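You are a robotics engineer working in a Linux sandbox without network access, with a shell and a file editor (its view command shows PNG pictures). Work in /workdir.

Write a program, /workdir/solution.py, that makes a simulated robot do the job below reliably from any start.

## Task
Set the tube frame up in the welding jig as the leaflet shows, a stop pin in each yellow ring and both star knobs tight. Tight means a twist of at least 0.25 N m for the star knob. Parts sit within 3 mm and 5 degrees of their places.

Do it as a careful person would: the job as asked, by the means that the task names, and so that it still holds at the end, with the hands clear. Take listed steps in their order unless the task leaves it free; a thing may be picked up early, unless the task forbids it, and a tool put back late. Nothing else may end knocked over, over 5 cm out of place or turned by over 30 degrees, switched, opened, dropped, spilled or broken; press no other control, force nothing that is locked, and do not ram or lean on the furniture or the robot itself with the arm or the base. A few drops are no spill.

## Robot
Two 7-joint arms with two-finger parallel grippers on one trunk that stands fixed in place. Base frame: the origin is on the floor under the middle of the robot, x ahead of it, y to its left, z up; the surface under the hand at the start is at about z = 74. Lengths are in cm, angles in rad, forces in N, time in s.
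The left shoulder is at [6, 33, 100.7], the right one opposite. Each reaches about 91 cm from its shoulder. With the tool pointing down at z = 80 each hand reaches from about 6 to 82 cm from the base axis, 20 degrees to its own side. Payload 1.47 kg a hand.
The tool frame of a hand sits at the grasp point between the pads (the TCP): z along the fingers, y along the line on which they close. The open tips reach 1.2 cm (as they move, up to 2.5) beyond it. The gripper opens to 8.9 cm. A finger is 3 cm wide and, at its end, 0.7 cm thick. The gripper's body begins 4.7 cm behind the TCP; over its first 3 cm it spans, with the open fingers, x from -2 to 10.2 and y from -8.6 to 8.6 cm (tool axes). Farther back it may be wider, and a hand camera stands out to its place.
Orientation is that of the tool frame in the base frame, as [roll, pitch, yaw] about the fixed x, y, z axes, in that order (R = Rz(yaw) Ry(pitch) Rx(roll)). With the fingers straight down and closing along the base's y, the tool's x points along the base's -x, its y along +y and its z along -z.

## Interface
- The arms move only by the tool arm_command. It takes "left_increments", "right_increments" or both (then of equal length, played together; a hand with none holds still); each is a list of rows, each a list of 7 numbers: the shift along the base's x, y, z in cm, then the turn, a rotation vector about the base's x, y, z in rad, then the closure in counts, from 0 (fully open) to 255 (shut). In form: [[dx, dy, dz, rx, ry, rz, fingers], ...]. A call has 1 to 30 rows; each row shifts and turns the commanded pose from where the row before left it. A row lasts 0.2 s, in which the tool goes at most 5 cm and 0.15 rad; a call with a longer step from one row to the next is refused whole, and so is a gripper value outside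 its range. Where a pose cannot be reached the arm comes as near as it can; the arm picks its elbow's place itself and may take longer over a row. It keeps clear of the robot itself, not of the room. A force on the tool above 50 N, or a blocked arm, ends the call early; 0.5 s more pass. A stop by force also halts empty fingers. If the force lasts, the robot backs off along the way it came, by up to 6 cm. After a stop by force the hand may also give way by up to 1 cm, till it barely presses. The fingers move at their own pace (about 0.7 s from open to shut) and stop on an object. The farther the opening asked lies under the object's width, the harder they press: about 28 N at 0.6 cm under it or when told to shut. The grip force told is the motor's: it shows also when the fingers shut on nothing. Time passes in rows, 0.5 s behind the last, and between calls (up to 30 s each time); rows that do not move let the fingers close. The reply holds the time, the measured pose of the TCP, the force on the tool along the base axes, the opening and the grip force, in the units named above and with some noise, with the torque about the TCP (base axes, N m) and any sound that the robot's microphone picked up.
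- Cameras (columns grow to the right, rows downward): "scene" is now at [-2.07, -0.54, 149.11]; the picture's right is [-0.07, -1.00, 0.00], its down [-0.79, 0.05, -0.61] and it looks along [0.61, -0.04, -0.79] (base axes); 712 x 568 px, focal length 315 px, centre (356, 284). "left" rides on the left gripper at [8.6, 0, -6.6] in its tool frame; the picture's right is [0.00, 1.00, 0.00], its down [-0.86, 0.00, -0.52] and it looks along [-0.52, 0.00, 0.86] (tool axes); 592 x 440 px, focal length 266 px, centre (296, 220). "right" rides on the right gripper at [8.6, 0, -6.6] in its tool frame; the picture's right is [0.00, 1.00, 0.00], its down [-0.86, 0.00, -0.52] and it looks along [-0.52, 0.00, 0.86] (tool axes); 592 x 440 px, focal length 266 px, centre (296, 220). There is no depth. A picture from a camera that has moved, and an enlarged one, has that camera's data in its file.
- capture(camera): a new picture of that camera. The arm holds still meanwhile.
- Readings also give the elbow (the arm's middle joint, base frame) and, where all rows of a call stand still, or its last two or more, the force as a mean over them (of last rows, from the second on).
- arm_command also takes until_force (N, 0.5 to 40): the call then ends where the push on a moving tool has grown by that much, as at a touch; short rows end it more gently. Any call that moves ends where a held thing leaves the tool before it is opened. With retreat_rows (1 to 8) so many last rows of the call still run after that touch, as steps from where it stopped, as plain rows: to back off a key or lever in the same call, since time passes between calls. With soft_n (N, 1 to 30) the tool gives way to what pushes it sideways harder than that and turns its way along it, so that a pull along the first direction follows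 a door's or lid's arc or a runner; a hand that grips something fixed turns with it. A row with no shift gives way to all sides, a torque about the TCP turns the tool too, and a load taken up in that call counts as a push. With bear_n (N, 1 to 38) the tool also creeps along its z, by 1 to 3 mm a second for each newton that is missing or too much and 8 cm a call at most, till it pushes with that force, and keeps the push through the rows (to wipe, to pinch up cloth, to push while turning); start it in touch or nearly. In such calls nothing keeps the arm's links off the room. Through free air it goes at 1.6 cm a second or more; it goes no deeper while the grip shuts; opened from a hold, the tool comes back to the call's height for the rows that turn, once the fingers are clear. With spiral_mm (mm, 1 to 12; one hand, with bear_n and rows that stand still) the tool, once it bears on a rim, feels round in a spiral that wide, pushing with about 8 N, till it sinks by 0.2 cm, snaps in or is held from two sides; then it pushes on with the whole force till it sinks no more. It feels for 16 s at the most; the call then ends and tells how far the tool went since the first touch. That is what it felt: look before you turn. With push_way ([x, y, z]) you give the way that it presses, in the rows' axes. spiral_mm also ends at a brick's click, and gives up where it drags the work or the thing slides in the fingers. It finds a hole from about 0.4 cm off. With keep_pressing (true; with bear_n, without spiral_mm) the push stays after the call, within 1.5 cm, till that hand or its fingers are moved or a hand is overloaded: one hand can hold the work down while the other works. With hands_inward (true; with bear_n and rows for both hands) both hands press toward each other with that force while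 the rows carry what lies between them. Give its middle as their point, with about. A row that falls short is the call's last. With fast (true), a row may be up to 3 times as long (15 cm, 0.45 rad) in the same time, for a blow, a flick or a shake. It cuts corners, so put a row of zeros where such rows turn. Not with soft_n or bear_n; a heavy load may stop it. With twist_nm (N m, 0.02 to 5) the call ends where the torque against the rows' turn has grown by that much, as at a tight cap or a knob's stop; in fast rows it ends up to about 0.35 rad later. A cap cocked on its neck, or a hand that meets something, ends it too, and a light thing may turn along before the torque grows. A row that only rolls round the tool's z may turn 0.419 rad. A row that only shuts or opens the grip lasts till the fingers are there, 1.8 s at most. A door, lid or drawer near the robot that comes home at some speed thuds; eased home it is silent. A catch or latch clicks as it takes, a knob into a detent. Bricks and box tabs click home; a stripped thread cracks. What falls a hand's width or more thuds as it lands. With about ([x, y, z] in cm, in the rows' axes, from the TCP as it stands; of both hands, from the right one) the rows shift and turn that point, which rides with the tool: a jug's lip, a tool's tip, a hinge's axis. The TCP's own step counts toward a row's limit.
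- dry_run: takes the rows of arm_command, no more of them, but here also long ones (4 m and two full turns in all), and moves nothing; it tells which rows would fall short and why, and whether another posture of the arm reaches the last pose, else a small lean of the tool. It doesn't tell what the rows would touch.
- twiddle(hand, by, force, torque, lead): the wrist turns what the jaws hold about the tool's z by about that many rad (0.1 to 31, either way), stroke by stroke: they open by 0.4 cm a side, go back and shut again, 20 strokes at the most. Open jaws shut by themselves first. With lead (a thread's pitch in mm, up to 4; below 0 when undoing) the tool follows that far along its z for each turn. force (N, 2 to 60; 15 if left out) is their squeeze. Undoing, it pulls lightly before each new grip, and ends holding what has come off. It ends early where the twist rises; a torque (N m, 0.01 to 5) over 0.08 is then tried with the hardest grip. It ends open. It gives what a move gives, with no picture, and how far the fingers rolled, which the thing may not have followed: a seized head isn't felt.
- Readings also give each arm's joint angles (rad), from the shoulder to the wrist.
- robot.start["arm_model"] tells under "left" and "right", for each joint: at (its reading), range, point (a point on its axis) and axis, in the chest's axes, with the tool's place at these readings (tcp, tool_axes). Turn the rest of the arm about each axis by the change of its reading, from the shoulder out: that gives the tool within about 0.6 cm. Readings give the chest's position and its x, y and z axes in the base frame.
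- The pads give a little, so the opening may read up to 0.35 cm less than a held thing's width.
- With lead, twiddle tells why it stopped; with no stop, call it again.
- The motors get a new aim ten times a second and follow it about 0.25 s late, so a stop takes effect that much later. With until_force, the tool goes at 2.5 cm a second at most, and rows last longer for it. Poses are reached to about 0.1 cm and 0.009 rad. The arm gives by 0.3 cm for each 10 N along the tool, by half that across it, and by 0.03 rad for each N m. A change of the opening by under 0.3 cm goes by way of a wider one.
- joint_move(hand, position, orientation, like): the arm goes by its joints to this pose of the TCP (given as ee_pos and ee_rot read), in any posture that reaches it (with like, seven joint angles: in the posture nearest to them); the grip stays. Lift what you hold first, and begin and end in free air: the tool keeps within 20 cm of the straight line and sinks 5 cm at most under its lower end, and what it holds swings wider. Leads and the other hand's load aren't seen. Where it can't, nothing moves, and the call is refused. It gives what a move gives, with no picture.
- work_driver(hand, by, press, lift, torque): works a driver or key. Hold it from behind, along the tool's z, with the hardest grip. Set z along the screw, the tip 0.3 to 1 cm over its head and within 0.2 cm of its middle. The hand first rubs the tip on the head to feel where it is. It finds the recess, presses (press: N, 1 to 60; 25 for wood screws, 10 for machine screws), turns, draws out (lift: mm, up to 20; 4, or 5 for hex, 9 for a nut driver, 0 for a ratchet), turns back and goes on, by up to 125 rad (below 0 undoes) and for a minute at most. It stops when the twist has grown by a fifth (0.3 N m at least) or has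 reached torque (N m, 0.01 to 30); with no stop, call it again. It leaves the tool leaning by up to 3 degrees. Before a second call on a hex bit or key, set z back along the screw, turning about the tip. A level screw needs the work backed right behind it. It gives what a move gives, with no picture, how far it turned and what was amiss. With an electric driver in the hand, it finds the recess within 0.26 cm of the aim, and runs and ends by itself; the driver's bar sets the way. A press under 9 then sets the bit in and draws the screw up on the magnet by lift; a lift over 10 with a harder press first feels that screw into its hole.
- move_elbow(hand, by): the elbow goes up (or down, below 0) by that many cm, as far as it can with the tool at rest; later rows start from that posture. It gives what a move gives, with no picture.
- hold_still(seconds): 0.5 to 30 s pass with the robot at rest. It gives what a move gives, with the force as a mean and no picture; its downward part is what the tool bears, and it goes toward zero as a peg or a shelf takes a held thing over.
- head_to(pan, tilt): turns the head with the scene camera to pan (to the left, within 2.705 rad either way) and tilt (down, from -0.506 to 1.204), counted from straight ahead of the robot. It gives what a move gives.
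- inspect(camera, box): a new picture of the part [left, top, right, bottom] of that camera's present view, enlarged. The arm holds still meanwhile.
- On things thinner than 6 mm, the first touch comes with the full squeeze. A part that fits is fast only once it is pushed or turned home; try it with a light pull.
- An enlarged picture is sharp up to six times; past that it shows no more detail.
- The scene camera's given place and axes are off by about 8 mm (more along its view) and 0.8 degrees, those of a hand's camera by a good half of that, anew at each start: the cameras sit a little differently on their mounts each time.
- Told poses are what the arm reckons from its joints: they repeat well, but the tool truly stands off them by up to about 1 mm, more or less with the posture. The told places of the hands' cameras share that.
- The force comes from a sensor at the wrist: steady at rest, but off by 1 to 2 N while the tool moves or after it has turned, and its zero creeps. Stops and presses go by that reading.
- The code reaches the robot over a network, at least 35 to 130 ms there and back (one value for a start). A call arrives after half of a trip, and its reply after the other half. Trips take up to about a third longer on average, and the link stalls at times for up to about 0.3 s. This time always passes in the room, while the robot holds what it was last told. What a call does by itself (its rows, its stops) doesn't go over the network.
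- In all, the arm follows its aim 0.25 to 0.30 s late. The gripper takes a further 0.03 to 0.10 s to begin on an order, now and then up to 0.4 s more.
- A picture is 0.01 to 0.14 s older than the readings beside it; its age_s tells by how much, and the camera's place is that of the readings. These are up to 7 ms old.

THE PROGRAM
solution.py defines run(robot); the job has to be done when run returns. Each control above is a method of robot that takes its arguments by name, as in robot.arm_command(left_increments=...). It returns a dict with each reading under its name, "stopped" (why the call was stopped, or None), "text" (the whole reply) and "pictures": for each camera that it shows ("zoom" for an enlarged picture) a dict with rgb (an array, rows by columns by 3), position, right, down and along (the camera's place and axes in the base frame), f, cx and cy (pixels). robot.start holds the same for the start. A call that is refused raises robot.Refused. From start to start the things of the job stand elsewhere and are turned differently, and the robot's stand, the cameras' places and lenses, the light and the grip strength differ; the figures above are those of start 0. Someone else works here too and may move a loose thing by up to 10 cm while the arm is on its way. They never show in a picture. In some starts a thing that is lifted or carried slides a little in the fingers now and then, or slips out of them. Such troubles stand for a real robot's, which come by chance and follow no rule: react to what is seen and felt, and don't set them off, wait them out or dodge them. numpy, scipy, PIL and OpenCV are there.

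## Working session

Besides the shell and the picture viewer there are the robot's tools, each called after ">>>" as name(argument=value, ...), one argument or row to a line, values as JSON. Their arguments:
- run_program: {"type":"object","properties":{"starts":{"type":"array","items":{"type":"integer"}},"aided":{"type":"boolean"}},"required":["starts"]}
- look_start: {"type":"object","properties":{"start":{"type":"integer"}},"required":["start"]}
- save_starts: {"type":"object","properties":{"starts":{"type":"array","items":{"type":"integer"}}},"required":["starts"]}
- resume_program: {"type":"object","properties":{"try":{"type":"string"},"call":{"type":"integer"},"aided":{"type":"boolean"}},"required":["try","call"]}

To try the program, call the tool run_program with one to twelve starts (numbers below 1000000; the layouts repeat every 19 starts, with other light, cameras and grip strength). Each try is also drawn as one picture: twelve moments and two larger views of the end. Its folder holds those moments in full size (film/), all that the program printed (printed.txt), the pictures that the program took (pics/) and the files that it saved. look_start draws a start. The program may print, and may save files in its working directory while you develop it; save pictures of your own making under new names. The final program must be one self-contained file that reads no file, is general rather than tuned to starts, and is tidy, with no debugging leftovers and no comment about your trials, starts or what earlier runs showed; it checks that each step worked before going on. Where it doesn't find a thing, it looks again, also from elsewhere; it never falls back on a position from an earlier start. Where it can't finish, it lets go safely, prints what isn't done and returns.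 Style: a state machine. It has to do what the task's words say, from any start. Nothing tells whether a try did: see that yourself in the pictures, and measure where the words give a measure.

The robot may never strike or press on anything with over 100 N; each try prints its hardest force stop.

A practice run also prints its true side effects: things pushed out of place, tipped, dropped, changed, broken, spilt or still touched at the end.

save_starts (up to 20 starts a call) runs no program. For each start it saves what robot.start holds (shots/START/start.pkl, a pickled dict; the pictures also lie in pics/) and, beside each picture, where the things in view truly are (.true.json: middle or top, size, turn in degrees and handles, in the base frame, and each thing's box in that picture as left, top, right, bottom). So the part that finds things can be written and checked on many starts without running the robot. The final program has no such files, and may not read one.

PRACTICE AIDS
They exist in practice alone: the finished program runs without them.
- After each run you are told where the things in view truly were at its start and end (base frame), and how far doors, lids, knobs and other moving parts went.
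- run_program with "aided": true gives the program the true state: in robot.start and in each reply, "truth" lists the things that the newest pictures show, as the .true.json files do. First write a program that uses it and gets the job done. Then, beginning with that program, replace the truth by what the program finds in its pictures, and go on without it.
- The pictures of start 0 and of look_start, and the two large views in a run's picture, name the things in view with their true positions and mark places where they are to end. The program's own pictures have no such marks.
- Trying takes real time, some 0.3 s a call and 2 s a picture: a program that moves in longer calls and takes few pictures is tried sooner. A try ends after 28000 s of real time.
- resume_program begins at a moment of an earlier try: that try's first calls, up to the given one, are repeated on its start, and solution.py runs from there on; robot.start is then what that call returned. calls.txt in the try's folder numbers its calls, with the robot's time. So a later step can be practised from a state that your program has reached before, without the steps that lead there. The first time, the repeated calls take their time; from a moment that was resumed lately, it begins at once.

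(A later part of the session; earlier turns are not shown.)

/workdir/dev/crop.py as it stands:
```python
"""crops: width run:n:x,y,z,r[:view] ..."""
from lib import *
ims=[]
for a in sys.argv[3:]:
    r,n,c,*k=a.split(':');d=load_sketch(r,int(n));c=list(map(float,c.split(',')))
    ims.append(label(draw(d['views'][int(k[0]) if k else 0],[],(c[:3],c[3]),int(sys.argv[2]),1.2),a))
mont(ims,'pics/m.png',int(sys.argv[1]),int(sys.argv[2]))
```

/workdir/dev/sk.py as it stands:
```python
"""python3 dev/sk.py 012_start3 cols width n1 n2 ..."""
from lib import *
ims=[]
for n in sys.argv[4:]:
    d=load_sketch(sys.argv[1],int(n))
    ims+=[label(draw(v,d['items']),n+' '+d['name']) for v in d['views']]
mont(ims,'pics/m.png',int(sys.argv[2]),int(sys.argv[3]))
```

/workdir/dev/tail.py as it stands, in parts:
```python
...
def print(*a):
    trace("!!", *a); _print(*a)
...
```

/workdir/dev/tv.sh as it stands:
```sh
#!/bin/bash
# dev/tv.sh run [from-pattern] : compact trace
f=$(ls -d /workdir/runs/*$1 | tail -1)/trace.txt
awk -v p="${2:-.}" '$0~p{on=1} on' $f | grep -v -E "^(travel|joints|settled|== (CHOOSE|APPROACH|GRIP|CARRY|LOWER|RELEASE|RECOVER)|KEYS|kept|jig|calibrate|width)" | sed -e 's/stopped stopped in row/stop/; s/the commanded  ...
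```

>>> run_program(
  starts=[48,49,50,51,52,53,54,55,56],
)

```text
start 48: the program ran to its end; ended at 1983 s after 819 calls; force stops 0; side effects: none; picture: runs/025_start48/film.png
truly, at the start (base frame, cm): stop pin middle [51.5, 28.6, 76.8], turned -87.0 degrees; stop pin middle [38.7, 11.8, 75.2], turned -79.0 degrees; stop pin middle [39.5, 0.4, 76.0], turned 101.0 degrees; stop pin middle [45.1, 21.8, 76.0], turned 154.0 degrees; stop pin middle [76.2, 17.7, 76.0], turned 137.0 degrees; stop pin middle [42.5, -2.2, 76.0], turned 76.0 degrees; stop pin middle [36.0, 38.3, 76.0], turned 100.0 degrees; stop pin middle [36.4, 30.0, 76.0], turned -164.0 degrees; stop pin middle [88.6, 32.2, 76.0], turned -135.0 degrees; stop pin middle [73.2, 35.7, 76.0], turned -154.0 degrees; long mitred tube middle [71.3, -25.3, 75.2], turned -3.0 degrees; short mitred tube middle [54.3, -46.0, 75.2], turned 97.0 degrees; clamp bar middle [56.8, 37.7, 74.6], turned -88.0 degrees; long mitred tube middle [66.2, -33.3, 75.2], turned 0.0 degrees; short mitred tube middle [31.6, -19.6, 75.2], turned -60.0 degrees; clamp bar middle [47.2, 50.4, 74.6], turned 121.0 degrees
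truly, at the end (base frame, cm): stop pin middle [61.5, -3.0, 77.0], turned -147.0 degrees; stop pin middle [66.5, 17.0, 77.0], turned 127.0 degrees; stop pin middle [61.5, 2.1, 77.0], turned 101.0 degrees; stop pin middle [71.5, 12.0, 77.0], turned 123.0 degrees; stop pin middle [66.5, -18.0, 77.0], turned -115.0 degrees; stop pin middle [56.5, 17.1, 77.0], turned 59.0 degrees; stop pin middle [51.4, 12.0, 77.0], turned -169.0 degrees; stop pin middle [56.5, -18.0, 77.0], turned -170.0 degrees; stop pin middle [51.5, -13.0, 77.0], turned 119.0 degrees; long mitred tube middle [53.9, -0.5, 78.4], turned -90.0 degrees; short mitred tube middle [61.4, 14.4, 78.4], turned 180.0 degrees; clamp bar middle [61.5, 7.1, 80.3], turned -91.0 degrees; long mitred tube middle [69.0, -0.5, 78.4], turned 90.0 degrees; short mitred tube middle [61.5, -15.5, 78.4], turned 0.0 degrees; clamp bar middle [61.5, -8.0, 80.3], turned 90.0 degrees; square-cut tube middle [61.4, -0.5, 78.4], turned -180.0 degrees
carry: TEST DROP stop pin[5.00 7.02 6.97]
carry: TEST DROP clamp bar[-9.76 36.83 5.61]
carry: TEST DROP star knob[7.79 18.29 7.86]
carry: TEST DROP star knob[-13.88 -0.27 7.54]
carry: TEST DROP star knob[-2.47 6.08 10.99]
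grip: the fingers shut to 1.7 cm, which is not the star knob
grip: the fingers shut to 1.4 cm, which is not the star knob
real 2614 clock 1982.5 moves 36

start 49: the program ran to its end; ended at 1705 s after 705 calls; force stops 0; side effects: none; picture: runs/025_start49/film.png
truly, at the start (base frame, cm): stop pin middle [78.7, 23.0, 76.0], turned 11.0 degrees; stop pin middle [76.8, 7.0, 75.2], turned -89.0 degrees; stop pin middle [44.6, -9.4, 76.0], turned 171.0 degrees; stop pin middle [57.1, 11.0, 76.0], turned -144.0 degrees; stop pin middle [40.8, 20.8, 76.0], turned 152.0 degrees; stop pin middle [73.9, 25.1, 75.1], turned 1.0 degrees; stop pin middle [42.1, 3.2, 76.0], turned 6.0 degrees; stop pin middle [66.7, 28.0, 76.0], turned -139.0 degrees; stop pin middle [51.4, 25.4, 76.0], turned -137.0 degrees; stop pin middle [36.3, 4.4, 76.0], turned 104.0 degrees; long mitred tube middle [65.1, -35.1, 75.2], turned -179.0 degrees; short mitred tube middle [42.5, -52.6, 75.2], turned -24.0 degrees; clamp bar middle [51.8, 42.3, 74.6], turned 123.0 degrees; long mitred tube middle [64.6, -41.7, 75.2], turned 2.0 degrees; short mitred tube middle [64.7, -60.1, 75.2], turned 38.0 degrees; clamp bar middle [50.7, 31.5, 74.6], turned -88.0 degrees
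truly, at the end (base frame, cm): stop pin middle [61.5, -13.0, 77.0], turned 56.0 degrees; stop pin middle [56.5, -28.0, 77.0], turned 147.0 degrees; stop pin middle [51.5, -23.0, 77.0], turned 34.0 degrees; stop pin middle [66.5, -28.0, 77.0], turned 93.0 degrees; stop pin middle [61.5, -8.0, 77.0], turned 11.0 degrees; stop pin middle [71.5, -23.0, 77.0], turned 6.0 degrees; stop pin middle [66.5, 7.0, 77.0], turned -171.0 degrees; stop pin middle [51.5, 2.0, 77.0], turned -79.0 degrees; stop pin middle [56.5, 7.0, 77.0], turned 115.0 degrees; long mitred tube middle [54.0, -10.4, 78.4], turned -89.0 degrees; short mitred tube middle [61.6, -25.6, 78.4], turned 0.0 degrees; clamp bar middle [61.5, -18.1, 80.3], turned -90.0 degrees; long mitred tube middle [69.1, -10.5, 78.4], turned 90.0 degrees; short mitred tube middle [61.5, 4.5, 78.4], turned 180.0 degrees; clamp bar middle [61.6, -3.0, 80.3], turned -90.0 degrees; square-cut tube middle [61.5, -10.5, 78.4], turned 180.0 degrees
carry: TEST DROP stop pin[-0.62 5.54 12.34]
carry: TEST DROP cross tube[3.66 -3.66 9.16]
carry: TEST DROP star knob[10.72 42.49 5.68]
carry: TEST DROP star knob[-8.49 0.41 9.04]
carry: TEST DROP star knob[-5.21 -4.31 9.42]
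real 2357 clock 1703.8 moves 32

start 50: the program ran to its end; ended at 1864 s after 750 calls; force stops 0; side effects: none; picture: runs/025_start50/film.png
truly, at the start (base frame, cm): stop pin middle [41.6, 34.7, 76.0], turned -107.0 degrees; stop pin middle [44.9, 10.0, 76.0], turned -12.0 degrees; stop pin middle [37.0, 15.4, 76.0], turned -171.0 degrees; stop pin middle [42.7, 21.8, 76.0], turned -139.0 degrees; stop pin middle [51.5, 11.2, 76.0], turned 163.0 degrees; stop pin middle [47.1, -10.9, 76.0], turned -68.0 degrees; stop pin middle [40.3, -11.6, 76.0], turned 155.0 degrees; stop pin middle [76.6, 31.9, 76.0], turned 175.0 degrees; stop pin middle [70.2, 30.7, 76.0], turned 162.0 degrees; stop pin middle [77.1, 20.8, 76.0], turned -109.0 degrees; long mitred tube middle [54.2, -36.1, 75.2], turned 0.0 degrees; short mitred tube middle [69.4, -62.9, 75.2], turned -44.0 degrees; clamp bar middle [56.3, 27.5, 74.6], turned -81.0 degrees; long mitred tube middle [62.6, -41.7, 75.2], turned 1.0 degrees; short mitred tube middle [54.0, -47.8, 75.2], turned 180.0 degrees; clamp bar middle [55.1, 37.2, 74.6], turned 90.0 degrees
truly, at the end (base frame, cm): stop pin middle [66.5, 7.0, 77.0], turned -132.0 degrees; stop pin middle [51.5, 2.1, 77.0], turned -14.0 degrees; stop pin middle [56.5, 7.0, 77.0], turned -153.0 degrees; stop pin middle [56.5, -28.0, 77.0], turned 75.0 degrees; stop pin middle [61.5, -8.0, 77.0], turned 22.0 degrees; stop pin middle [66.5, -28.0, 77.0], turned 124.0 degrees; stop pin middle [61.5, -13.0, 77.0], turned 146.0 degrees; stop pin middle [51.5, -23.0, 77.0], turned -34.0 degrees; stop pin middle [71.5, 2.0, 77.0], turned -125.0 degrees; long mitred tube middle [54.0, -10.5, 78.4], turned -90.0 degrees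; short mitred tube middle [61.5, -25.5, 78.4], turned 0.0 degrees; clamp bar middle [61.5, -18.1, 80.3], turned 92.0 degrees; long mitred tube middle [69.1, -10.5, 78.4], turned 90.0 degrees; short mitred tube middle [61.6, 4.5, 78.4], turned 0.0 degrees; clamp bar middle [61.6, -3.0, 80.3], turned 90.0 degrees; square-cut tube middle [61.6, -10.5, 78.4], turned 0.0 degrees
carry: TEST DROP stop pin[6.91 32.86 6.31]
carry: TEST DROP short tube[-0.56 11.33 9.54]
carry: TEST DROP star knob[7.06 33.38 7.15]
carry: TEST DROP star knob[-2.33 -4.54 11.00]
grip: the fingers shut to 1.5 cm, which is not the star knob
carry: TEST DROP star knob[-19.62 8.96 5.87]
real 2552 clock 1862.4 moves 33

start 51: the program ran to its end; ended at 1882 s after 776 calls; force stops 0; side effects: none; picture: runs/025_start51/film.png
truly, at the start (base frame, cm): stop pin middle [47.3, 5.5, 76.0], turned -85.0 degrees; stop pin middle [48.6, 43.1, 76.0], turned 127.0 degrees; stop pin middle [38.8, 16.4, 76.0], turned -101.0 degrees; stop pin middle [40.5, 22.7, 76.0], turned -125.0 degrees; stop pin middle [40.4, 10.5, 76.0], turned -141.0 degrees; stop pin middle [64.2, 22.3, 76.0], turned 34.0 degrees; stop pin middle [32.0, 23.3, 76.0], turned 1.0 degrees; stop pin middle [64.8, 47.8, 76.0], turned -6.0 degrees; stop pin middle [78.1, 10.6, 76.0], turned 153.0 degrees; stop pin middle [77.4, 46.5, 76.0], turned 72.0 degrees; long mitred tube middle [75.0, -36.7, 75.2], turned 2.0 degrees; short mitred tube middle [42.1, -2.7, 75.2], turned 90.0 degrees; clamp bar middle [58.3, 37.6, 74.6], turned -84.0 degrees; long mitred tube middle [69.2, -30.0, 75.2], turned -4.0 degrees; short mitred tube middle [60.1, -48.6, 75.2], turned 42.0 degrees; clamp bar middle [52.9, 51.9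, 74.6], turned -109.0 degrees
truly, at the end (base frame, cm): stop pin middle [66.5, 17.0, 77.0], turned 99.0 degrees; stop pin middle [61.5, 2.0, 77.0], turned -101.0 degrees; stop pin middle [51.5, -13.0, 77.0], turned -154.0 degrees; stop pin middle [56.5, 17.0, 77.0], turned -114.0 degrees; stop pin middle [61.5, -3.0, 77.0], turned 57.0 degrees; stop pin middle [66.5, -18.0, 77.0], turned -40.0 degrees; stop pin middle [51.5, 12.0, 77.0], turned -51.0 degrees; stop pin middle [56.5, -18.0, 77.0], turned -94.0 degrees; long mitred tube middle [69.0, -0.5, 78.4], turned 90.0 degrees; short mitred tube middle [61.5, 14.4, 78.4], turned -180.0 degrees; clamp bar middle [61.6, 7.1, 80.3], turned -90.0 degrees; long mitred tube middle [53.9, -0.5, 78.4], turned -90.0 degrees; short mitred tube middle [61.5, -15.5, 78.4], turned 0.0 degrees; clamp bar middle [61.5, -8.0, 80.3], turned -90.0 degrees; square-cut tube middle [61.4, -0.5, 78.4], turned 0.0 degrees; star knob middle [61.5, 7.0, 82.1], turned 31.0 degrees
carry: TEST DROP stop pin[14.67 42.72 6.66]
carry: the right arm was stopped: stopped in row 13 (right hand): the held thing left the tool; the commanded pose is now the measured one
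carry: TEST DROP long tube[3.39 -22.23 7.29]
lower: cannot see how the cross tube sits in the fingers
carry: the left arm was stopped: stopped in row 9 (left hand): the held thing left the tool; the commanded pose is now the measured one
carry: TEST DROP star knob[11.54 28.32 6.58]
carry: TEST DROP star knob[-5.15 6.17 9.72]
carry: TEST DROP star knob[-10.46 3.64 9.23]
real 2641 clock 1881.0 moves 34

start 52: the program ran to its end; ended at 1505 s after 734 calls; force stops 0; side effects: none; picture: runs/025_start52/film.png
truly, at the start (base frame, cm): stop pin middle [76.9, 42.3, 76.0], turned -44.0 degrees; stop pin middle [45.8, 42.1, 76.0], turned 44.0 degrees; stop pin middle [44.4, 48.0, 76.0], turned -21.0 degrees; stop pin middle [40.5, 14.7, 76.0], turned 50.0 degrees; stop pin middle [75.6, 18.5, 76.0], turned 78.0 degrees; stop pin middle [77.4, 47.1, 76.0], turned -21.0 degrees; stop pin middle [51.5, 52.0, 76.0], turned 112.0 degrees; stop pin middle [43.6, -4.2, 76.0], turned 112.0 degrees; stop pin middle [71.9, 43.9, 76.0], turned 16.0 degrees; stop pin middle [89.6, 35.5, 76.0], turned -63.0 degrees; long mitred tube middle [62.3, -26.4, 75.2], turned 0.0 degrees; short mitred tube middle [53.5, -37.3, 75.2], turned -2.0 degrees; clamp bar middle [58.9, 37.6, 74.6], turned -100.0 degrees; long mitred tube middle [64.6, -32.0, 75.2], turned -1.0 degrees; short mitred tube middle [56.2, -49.1, 75.2], turned 32.0 degrees; clamp bar middle [59.3, 44.7, 74.6], turned -94.0 degrees
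truly, at the end (base frame, cm): stop pin middle [56.5, -18.0, 77.0], turned -148.0 degrees; stop pin middle [51.5, -13.0, 77.0], turned 42.0 degrees; stop pin middle [66.5, 17.0, 77.0], turned -47.0 degrees; stop pin middle [61.5, -3.0, 77.0], turned 18.0 degrees; stop pin middle [71.5, 12.0, 77.0], turned -47.0 degrees; stop pin middle [51.5, 12.0, 77.0], turned -176.0 degrees; stop pin middle [66.5, -18.0, 77.0], turned 95.0 degrees; stop pin middle [61.5, 2.0, 77.0], turned -4.0 degrees; stop pin middle [56.5, 17.1, 77.0], turned -12.0 degrees; long mitred tube middle [54.0, -0.4, 78.4], turned -90.0 degrees; short mitred tube middle [61.5, -15.5, 78.4], turned 0.0 degrees; clamp bar middle [61.5, 7.1, 80.3], turned -90.0 degrees; long mitred tube middle [69.0, -0.5, 78.4], turned 90.0 degrees; short mitred tube middle [61.5, 14.5, 78.4], turned 180.0 degrees; clamp bar middle [61.1, 33.4, 75.2], turned 94.0 degrees; square-cut tube middle [61.5, -0.5, 78.4], turned 0.0 degrees
approach: the stop pin is not where it was seen
carry: TEST DROP stop pin[4.06 3.60 7.59]
carry: TEST DROP clamp bar[-1.67 35.70 5.19]
approach: the clamp bar is not where it was seen
grip: the fingers met something on the way down to the clamp bar
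grip: the fingers met something on the way down to the clamp bar
grip: the fingers met something on the way down to the clamp bar
grip: the fingers met something on the way down to the clamp bar
grip: the fingers met something on the way down to the clamp bar
grip: the fingers met something on the way down to the clamp bar
grip: the fingers shut to 0.0 cm, which is not the clamp bar
DEV LIMIT
Not done: 1 x clamp bar not in place
Not done: 2 x star knob not in place
real 2348 clock 1505.2 moves 33

start 53: the program ran to its end; ended at 1262 s after 665 calls; force stops 0; side effects: star knob is still touched; picture: runs/025_start53/film.png
truly, at the start (base frame, cm): stop pin middle [40.5, -2.2, 76.0], turned -42.0 degrees; stop pin middle [36.6, 9.8, 76.0], turned 147.0 degrees; stop pin middle [41.3, 40.5, 76.0], turned -88.0 degrees; stop pin middle [71.9, 48.8, 76.0], turned 105.0 degrees; stop pin middle [75.5, 42.4, 76.0], turned -168.0 degrees; stop pin middle [64.0, 31.2, 76.0], turned -37.0 degrees; stop pin middle [76.9, 5.7, 76.0], turned 159.0 degrees; stop pin middle [33.3, 16.4, 76.0], turned -74.0 degrees; stop pin middle [77.4, 16.3, 76.0], turned -85.0 degrees; stop pin middle [68.7, 31.8, 75.5], turned 167.0 degrees; long mitred tube middle [64.5, -15.5, 75.2], turned 0.0 degrees; short mitred tube middle [48.3, -30.9, 75.2], turned -7.0 degrees; clamp bar middle [59.0, 47.7, 74.6], turned -99.0 degrees; long mitred tube middle [68.0, -21.2, 75.2], turned -178.0 degrees; short mitred tube middle [71.1, -37.7, 75.2], turned -130.0 degrees; clamp bar middle [56.8, 62.3, 74.6], turned -98.0 degrees
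truly, at the end (base frame, cm): stop pin middle [51.5, -2.9, 77.0], turned -56.0 degrees; stop pin middle [56.5, -8.0, 77.0], turned 115.0 degrees; stop pin middle [56.5, 27.0, 77.0], turned -100.0 degrees; stop pin middle [51.5, 22.0, 77.0], turned 109.0 degrees; stop pin middle [61.5, 7.0, 77.0], turned 127.0 degrees; stop pin middle [61.5, 12.0, 77.0], turned 176.0 degrees; stop pin middle [66.5, -8.0, 77.0], turned -129.0 degrees; stop pin middle [66.5, 27.1, 77.0], turned -14.0 degrees; long mitred tube middle [69.0, 9.5, 78.4], turned 90.0 degrees; short mitred tube middle [61.5, 24.6, 78.4], turned -180.0 degrees; clamp bar middle [61.4, 17.0, 80.3], turned -90.0 degrees; long mitred tube middle [54.0, 9.5, 78.4], turned -90.0 degrees; short mitred tube middle [61.5, -5.5, 78.4], turned 0.0 degrees; clamp bar middle [61.5, 2.0, 80.3], turned -90.0 degrees; square-cut tube middle [61.6, 9.5, 78.4], turned 0.0 degrees; star knob middle [61.5, 2.0, 82.9], turned -72.0 degrees
carry: TEST DROP stop pin[8.95 13.25 6.82]
carry: TEST DROP clamp bar[-2.53 25.08 6.34]
carry: TEST DROP star knob[5.66 16.90 8.04]
carry: TEST DROP star knob[-13.37 -2.88 6.52]
carry: TEST DROP star knob[-12.75 -5.09 8.60]
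DEV LIMIT
Not done: 1 x star knob not in place
Not done: star knob not tight
real 2097 clock 1261.4 moves 25

start 54: the program ran to its end; ended at 1768 s after 737 calls; force stops 0; side effects: none; picture: runs/025_start54/film.png
truly, at the start (base frame, cm): stop pin middle [42.2, 4.0, 76.0], turned 152.0 degrees; stop pin middle [76.5, 25.9, 76.0], turned 122.0 degrees; stop pin middle [34.5, 7.5, 76.0], turned -76.0 degrees; stop pin middle [33.1, 29.2, 76.0], turned -178.0 degrees; stop pin middle [43.0, 23.5, 76.0], turned 6.0 degrees; stop pin middle [69.9, 37.7, 76.0], turned 170.0 degrees; stop pin middle [35.2, 20.3, 76.0], turned 149.0 degrees; stop pin middle [64.6, 49.8, 76.0], turned 54.0 degrees; stop pin middle [87.9, 31.0, 76.0], turned 122.0 degrees; stop pin middle [44.8, 42.7, 76.0], turned -116.0 degrees; long mitred tube middle [68.2, -24.7, 75.2], turned 0.0 degrees; short mitred tube middle [55.0, -40.1, 75.2], turned -23.0 degrees; clamp bar middle [56.2, 36.4, 74.6], turned -90.0 degrees; long mitred tube middle [64.5, -31.3, 75.2], turned 0.0 degrees; short mitred tube middle [32.5, -16.0, 75.2], turned -59.0 degrees; clamp bar middle [60.3, 43.0, 74.6], turned -89.0 degrees
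truly, at the end (base frame, cm): stop pin middle [61.5, 2.0, 77.0], turned 116.0 degrees; stop pin middle [61.5, -3.0, 77.0], turned -92.0 degrees; stop pin middle [51.5, 12.0, 77.0], turned -64.0 degrees; stop pin middle [56.5, -18.0, 77.0], turned 143.0 degrees; stop pin middle [66.5, 17.0, 77.0], turned 11.0 degrees; stop pin middle [56.5, 17.0, 77.0], turned 11.0 degrees; stop pin middle [66.5, -18.0, 77.0], turned 94.0 degrees; stop pin middle [51.5, -13.0, 77.0], turned -169.0 degrees; long mitred tube middle [54.0, -0.5, 78.4], turned -90.0 degrees; short mitred tube middle [61.5, -15.5, 78.4], turned 0.0 degrees; clamp bar middle [61.6, -8.0, 80.3], turned 90.0 degrees; long mitred tube middle [69.1, -0.5, 78.4], turned 90.0 degrees; short mitred tube middle [61.5, 14.5, 78.4], turned 180.0 degrees; clamp bar middle [61.5, 7.0, 80.3], turned -90.0 degrees; square-cut tube middle [61.5, -0.6, 78.4], turned 180.0 degrees; star knob middle [61.5, 7.0, 82.1], turned -110.0 degrees
grip: the left arm was stopped: stopped in row 7 (left hand): the held thing left the tool; the commanded pose is now the measured one
carry: TEST DROP stop pin[12.99 23.34 6.73]
grip: the long tube is no longer in the fingers
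carry: TEST DROP cross tube[-0.56 -7.86 10.02]
carry: TEST DROP star knob[-10.82 31.83 7.40]
carry: TEST DROP star knob[-5.97 21.27 9.07]
carry: TEST DROP star knob[-15.49 -1.72 6.78]
real 2613 clock 1766.8 moves 32

start 55: the program ran to its end; ended at 1967 s after 829 calls; force stops 0; side effects: none; picture: runs/025_start55/film.png
truly, at the start (base frame, cm): stop pin middle [41.6, -7.4, 76.0], turned -84.0 degrees; stop pin middle [37.7, 21.3, 76.0], turned -100.0 degrees; stop pin middle [47.5, -5.5, 76.0], turned -91.0 degrees; stop pin middle [40.0, 1.8, 76.0], turned -173.0 degrees; stop pin middle [44.3, 11.2, 76.0], turned 165.0 degrees; stop pin middle [86.7, 30.4, 76.0], turned 116.0 degrees; stop pin middle [72.7, 15.9, 76.0], turned -79.0 degrees; stop pin middle [43.3, 26.4, 76.0], turned 83.0 degrees; stop pin middle [59.8, 16.2, 76.0], turned -75.0 degrees; stop pin middle [39.4, 11.4, 76.0], turned -107.0 degrees; long mitred tube middle [61.5, -31.3, 75.2], turned -1.0 degrees; short mitred tube middle [36.7, -49.4, 75.2], turned -145.0 degrees; clamp bar middle [54.2, 48.0, 74.6], turned -80.0 degrees; long mitred tube middle [65.0, -35.8, 75.2], turned 0.0 degrees; short mitred tube middle [66.1, -56.3, 75.2], turned -173.0 degrees; clamp bar middle [53.5, 37.5, 74.6], turned 96.0 degrees
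truly, at the end (base frame, cm): stop pin middle [51.5, 7.1, 77.0], turned -79.0 degrees; stop pin middle [61.5, -8.0, 77.0], turned -137.0 degrees; stop pin middle [56.5, -23.0, 77.0], turned 161.0 degrees; stop pin middle [51.5, -18.0, 77.0], turned 161.0 degrees; stop pin middle [66.5, 12.1, 77.0], turned -4.0 degrees; stop pin middle [56.5, 12.1, 77.0], turned 72.0 degrees; stop pin middle [61.5, -3.0, 77.0], turned -81.0 degrees; stop pin middle [66.5, -23.0, 77.0], turned -154.0 degrees; long mitred tube middle [54.0, -5.4, 78.4], turned -90.0 degrees; short mitred tube middle [61.5, -20.5, 78.4], turned 0.0 degrees; clamp bar middle [61.6, -12.9, 80.3], turned -90.0 degrees; long mitred tube middle [69.0, -5.5, 78.4], turned 90.0 degrees; short mitred tube middle [61.4, 9.5, 78.4], turned -180.0 degrees; clamp bar middle [61.5, 2.0, 80.3], turned 90.0 degrees; square-cut tube middle [61.6, -5.4, 78.4], turned 0.0 degrees; star knob middle [61.5, 2.0, 82.1], turned -178.0 degrees
carry: TEST DROP stop pin[11.52 16.59 7.12]
carry: TEST DROP long tube[4.61 -10.12 6.09]
grip: the left arm was stopped: stopped in row 7 (left hand): the held thing left the tool; the commanded pose is now the measured one
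carry: TEST DROP star knob[2.03 16.39 9.04]
carry: TEST DROP star knob[-3.74 -0.94 9.40]
grip: the fingers shut to 0.0 cm, which is not the star knob
grip: the fingers shut to 1.0 cm, which is not the star knob
carry: TEST DROP star knob[-10.47 -4.60 9.31]
carry: the left arm was stopped: stopped in row 10 (left hand): the held thing left the tool; the commanded pose is now the measured one
real 2612 clock 1966.4 moves 36

start 56: the program ran to its end; ended at 1751 s after 696 calls; force stops 0; side effects: none; picture: runs/025_start56/film.png
truly, at the start (base frame, cm): stop pin middle [43.8, 28.4, 76.0], turned -65.0 degrees; stop pin middle [66.1, 21.2, 76.0], turned 91.0 degrees; stop pin middle [46.1, 4.4, 75.1], turned 108.0 degrees; stop pin middle [40.4, -5.8, 76.0], turned -126.0 degrees; stop pin middle [43.1, 9.4, 76.0], turned -92.0 degrees; stop pin middle [37.2, 9.5, 76.0], turned 73.0 degrees; stop pin middle [75.3, 13.3, 76.4], turned -41.0 degrees; stop pin middle [85.2, 27.8, 76.0], turned -29.0 degrees; stop pin middle [90.0, 26.4, 76.0], turned 158.0 degrees; stop pin middle [40.6, 36.3, 76.0], turned -132.0 degrees; long mitred tube middle [62.3, -24.7, 75.2], turned 4.0 degrees; short mitred tube middle [47.8, -51.1, 75.2], turned -16.0 degrees; clamp bar middle [58.0, 37.1, 74.6], turned -85.0 degrees; long mitred tube middle [67.3, -33.1, 75.2], turned 0.0 degrees; short mitred tube middle [61.3, -41.6, 75.2], turned -7.0 degrees; clamp bar middle [66.1, 53.2, 74.6], turned -55.0 degrees
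truly, at the end (base frame, cm): stop pin middle [51.5, -13.0, 77.0], turned -101.0 degrees; stop pin middle [61.5, -3.0, 77.0], turned 105.0 degrees; stop pin middle [71.5, -13.0, 77.0], turned 57.0 degrees; stop pin middle [56.5, 17.0, 77.0], turned -95.0 degrees; stop pin middle [51.5, 12.0, 77.0], turned -90.0 degrees; stop pin middle [61.5, 2.0, 77.0], turned 26.0 degrees; stop pin middle [71.5, 12.0, 77.0], turned -166.0 degrees; stop pin middle [56.5, -18.0, 77.0], turned -56.0 degrees; stop pin middle [66.5, -18.0, 77.0], turned -169.0 degrees; stop pin middle [66.5, 17.0, 77.0], turned 169.0 degrees; long mitred tube middle [54.1, -0.5, 78.4], turned -90.0 degrees; short mitred tube middle [61.5, -15.5, 78.4], turned 0.0 degrees; clamp bar middle [61.5, 7.0, 80.3], turned -90.0 degrees; long mitred tube middle [69.0, -0.5, 78.4], turned 90.0 degrees; short mitred tube middle [61.6, 14.5, 78.4], turned 180.0 degrees; clamp bar middle [61.5, -8.0, 80.3], turned -90.0 degrees
carry: TEST DROP stop pin[12.00 12.72 7.26]
carry: TEST DROP cross tube[11.49 -38.01 4.22]
carry: TEST DROP star knob[-6.68 24.22 8.14]
carry: TEST DROP star knob[-9.29 5.84 9.44]
carry: TEST DROP star knob[-8.04 -3.34 9.49]
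real 2457 clock 1749.8 moves 31
```

```bash
cd /workdir; cat > dev/tw.sh <<'E'
#!/bin/bash
# dev/tw.sh run from-pattern kind : compact trace with only that kind's sightings
W=3000 /workdir/dev/tv.sh $1 "$2" | python3 -c "
import sys,re
n=''
for l in sys.stdin:
    l=l.rstrip()
    if l.startswith('found'): l='found '+' '.join(re.findall(r'\($3[^)]*\)',l))
    if l.startswith(('hold','== SURVEY','stop ')) or l=='lost': continue
    if l.startswith('sketch'): print('#'+l.split()[1],end=' ');continue
    print(l.replace('$3 ','')[:${W:-125}])
"
E
chmod +x dev/tw.sh; dev/tw.sh 025_start52 "DROP clamp" "clamp bar" | head -60; grep -m1 -o "(pin rack[^)]*)" runs/025_start52/trace.txt
```

```text
!! carry: TEST DROP clamp bar[-1.67 35.70 5.19]
#64 found ([-2.60 38.09 -2.65] 1.00 0.70) ([-3.77 37.41 -1.24] 1.00 0.61)
move left 0.96 True [-3.77 37.41 -1.24] [0.02 -0.01 1.00] to [0 7.50 3.00] [0 0 1.00]
doubtful 0.46 0.12
#65 around [-3.77 37.41 -1.24] ([-3.23 34.15 -2.03] [0.05 1.00 0] 0.38)
examined [0.55 -3.23 -0.79 -89.68 8.80 5.96] 0.55 0.14 0.90
#66 !! approach: the is not where it was seen
#67 found ([-2.61 38.10 -2.65] 1.00 0.70) ([-3.72 37.45 -1.30] 1.00 0.48)
move left 1.47 True [-3.72 37.45 -1.30] [0.01 -0.01 1.00] to [0 7.50 3.00] [0 0 1.00]
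doubtful 0.46 0.12
#68 around [-3.72 37.45 -1.30] ([-3.17 34.17 -2.03] [0.05 1.00 0] 0.41)
examined [0.50 -3.23 -0.73 -89.69 8.98 5.95] 0.54 0.15 0.90
#69 move left 2.23 True [-2.61 38.10 -2.65] [0 0 1.00] to [0 7.50 3.00] [0 0 1.00]
examined [0.02 0.01 0 0 0 0.05] 0.87 0.58 0.81
#70 grip 2.23 (3.40 4.10) [-4.00 0 2.12] [0 0 -1.00] [0 0 -1.00]
#71 lowered 0 stay -0.20 [-0.70 0.20 -2.00] [0.06 0.09 0.08 0.05 -0.42 -0.02]
rests [0.06 0.06 0.04 0 0 0.07] 0.77 0.51 1.41
#72 #73 found ([-0.70 33.98 -2.51] 1.00 0.51)
== PLUCK 1094.10
pluck left 48.71 [-0.70 33.98 -2.51] [-0.02 0.01 1.00]
doubtful 0.61 0.15
#74 around [-0.70 33.98 -2.51] ([-1.61 34.09 -2.03] [0.05 1.00 0] 0.65)
examined [-1.00 0.13 0.48 -88.71 5.68 -0.43] 0.84 0.56 0.91
#75 grip 4.40 (3.50) [-8.15 -1.85 2.25] [0.04 -0.34 -0.94] None
!! grip: the fingers met something on the way down to the clamp bar
#76 found ([-0.68 33.99 -2.54] 1.00 0.51)
== PLUCK 1132.20
pluck left 48.61 [-0.68 33.99 -2.54] [-0.02 0 1.00]
doubtful 0.61 0.17
#77 around [-0.68 33.99 -2.54] ([-1.64 34.08 -2.03] [0.05 1.00 0] 0.63)
examined [-1.05 0.12 0.51 -89.41 5.68 -0.48] 0.84 0.55 0.93
#78 grip 5.71 (3.50) [8.19 -2.41 2.46] [-0.08 -0.33 -0.94] None
!! grip: the fingers met something on the way down to the clamp bar
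#79 found ([-0.71 33.98 -2.51] 1.00 0.51)
== PLUCK 1169.10
pluck left 48.60 [-0.71 33.98 -2.51] [-0.02 0 1.00]
doubtful 0.61 0.16
#80 around [-0.71 33.98 -2.51] ([-1.61 34.08 -2.03] [0.05 1.00 0] 0.65)
examined [-1.00 0.13 0.48 -89.36 5.62 -0.45] 0.82 0.53 0.91
#81 grip 8.26 (3.50) [-8.19 -2.41 2.46] [0.04 -0.34 -0.94] None
!! grip: the fingers met something on the way down to the clamp bar
#82 found ([-0.72 33.99 -2.51] 1.00 0.51)
== PLUCK 1205.80
pluck left 48.61 [-0.72 33.99 -2.51] [-0.02 0 1.00]
doubtful 0.63 0.17
#83 around [-0.72 33.99 -2.51] ([-1.63 34.10 -2.03] [0.05 1.00 0] 0.64)
examined [-0.97 0.13 0.48 -89.40 5.65 -0.46] 0.86 0.54 0.87
#84 grip 9.71 (3.50) [8.19 -2.41 2.46] [-0.08 -0.33 -0.94] None
!! grip: the fingers met something on the way down to the clamp bar
#85 found ([-0.73 33.98 -2.51] 1.00 0.51)
== PLUCK 1245.30
pluck left 48.62 [-0.73 33.98 -2.51] [-0.02 0 1.00]
doubtful 0.62 0.16
#86 around [-0.73 33.98 -2.51] ([-1.65 34.10 -2.03] [0.05 1.00 0] 0.65)
examined [-0.97 0.14 0.48 -89.49 5.61 -0.41] 0.81 0.57 0.95
#87 grip 12.06 (3.50) [-8.15 -1.85 2.25] [0.04 -0.34 -0.94] None
!! grip: the fingers met something on the way down to the clamp bar
#88 found ([-0.70 33.98 -2.51] 1.00 0.51)
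== PLUCK 1280.90
pluck left 48.62 [-0.70 33.98 -2.51] [-0.02 0 1.00]
(pin rack [-1.47 29.01 -0.35] 1.00 0.70)
```

```bash
cd /workdir && grep "^stopped" runs/025_start52/trace.txt | tail -8 | sed 's/.*got//' ; python3 dev/sk.py 025_start52 2 590 66 75; cp pics/m.png /tmp/m1.png; python3 dev/crop.py 2 590 025_start52:64:-2,34,-2,14 025_start52:73:-2,34,-2,14; python3 -c "
import cv2,numpy as np
a=cv2.imread('/tmp/m1.png');b=cv2.imread('pics/m.png');cv2.imwrite('pics/m.png',np.vstack([a,b]))"
```

```text
 [0.40 0.00 0.90] [0.04 -0.04 0.24 0.00 -0.00 0.00]
 [-0.70 0.20 -2.00] [0.06 0.09 0.28 0.00 -0.01 -0.00]
 [-0.20 0.80 0.90] [0.11 0.11 1.26 -0.00 0.00 0.00]
 [-0.10 0.20 0.40] [0.02 0.01 0.63 -0.01 0.00 0.01]
 [-0.90 0.40 1.70] [0.06 -0.01 0.64 -0.00 -0.00 -0.00]
 [0.10 0.30 0.40] [0.16 -0.02 0.62 -0.00 0.00 -0.01]
 [-0.90 0.60 2.40] [0.10 0.10 1.23 0.00 -0.00 0.00]
 [-0.40 0.40 0.50] [0.11 0.03 0.66 0.00 -0.00 0.00]
```

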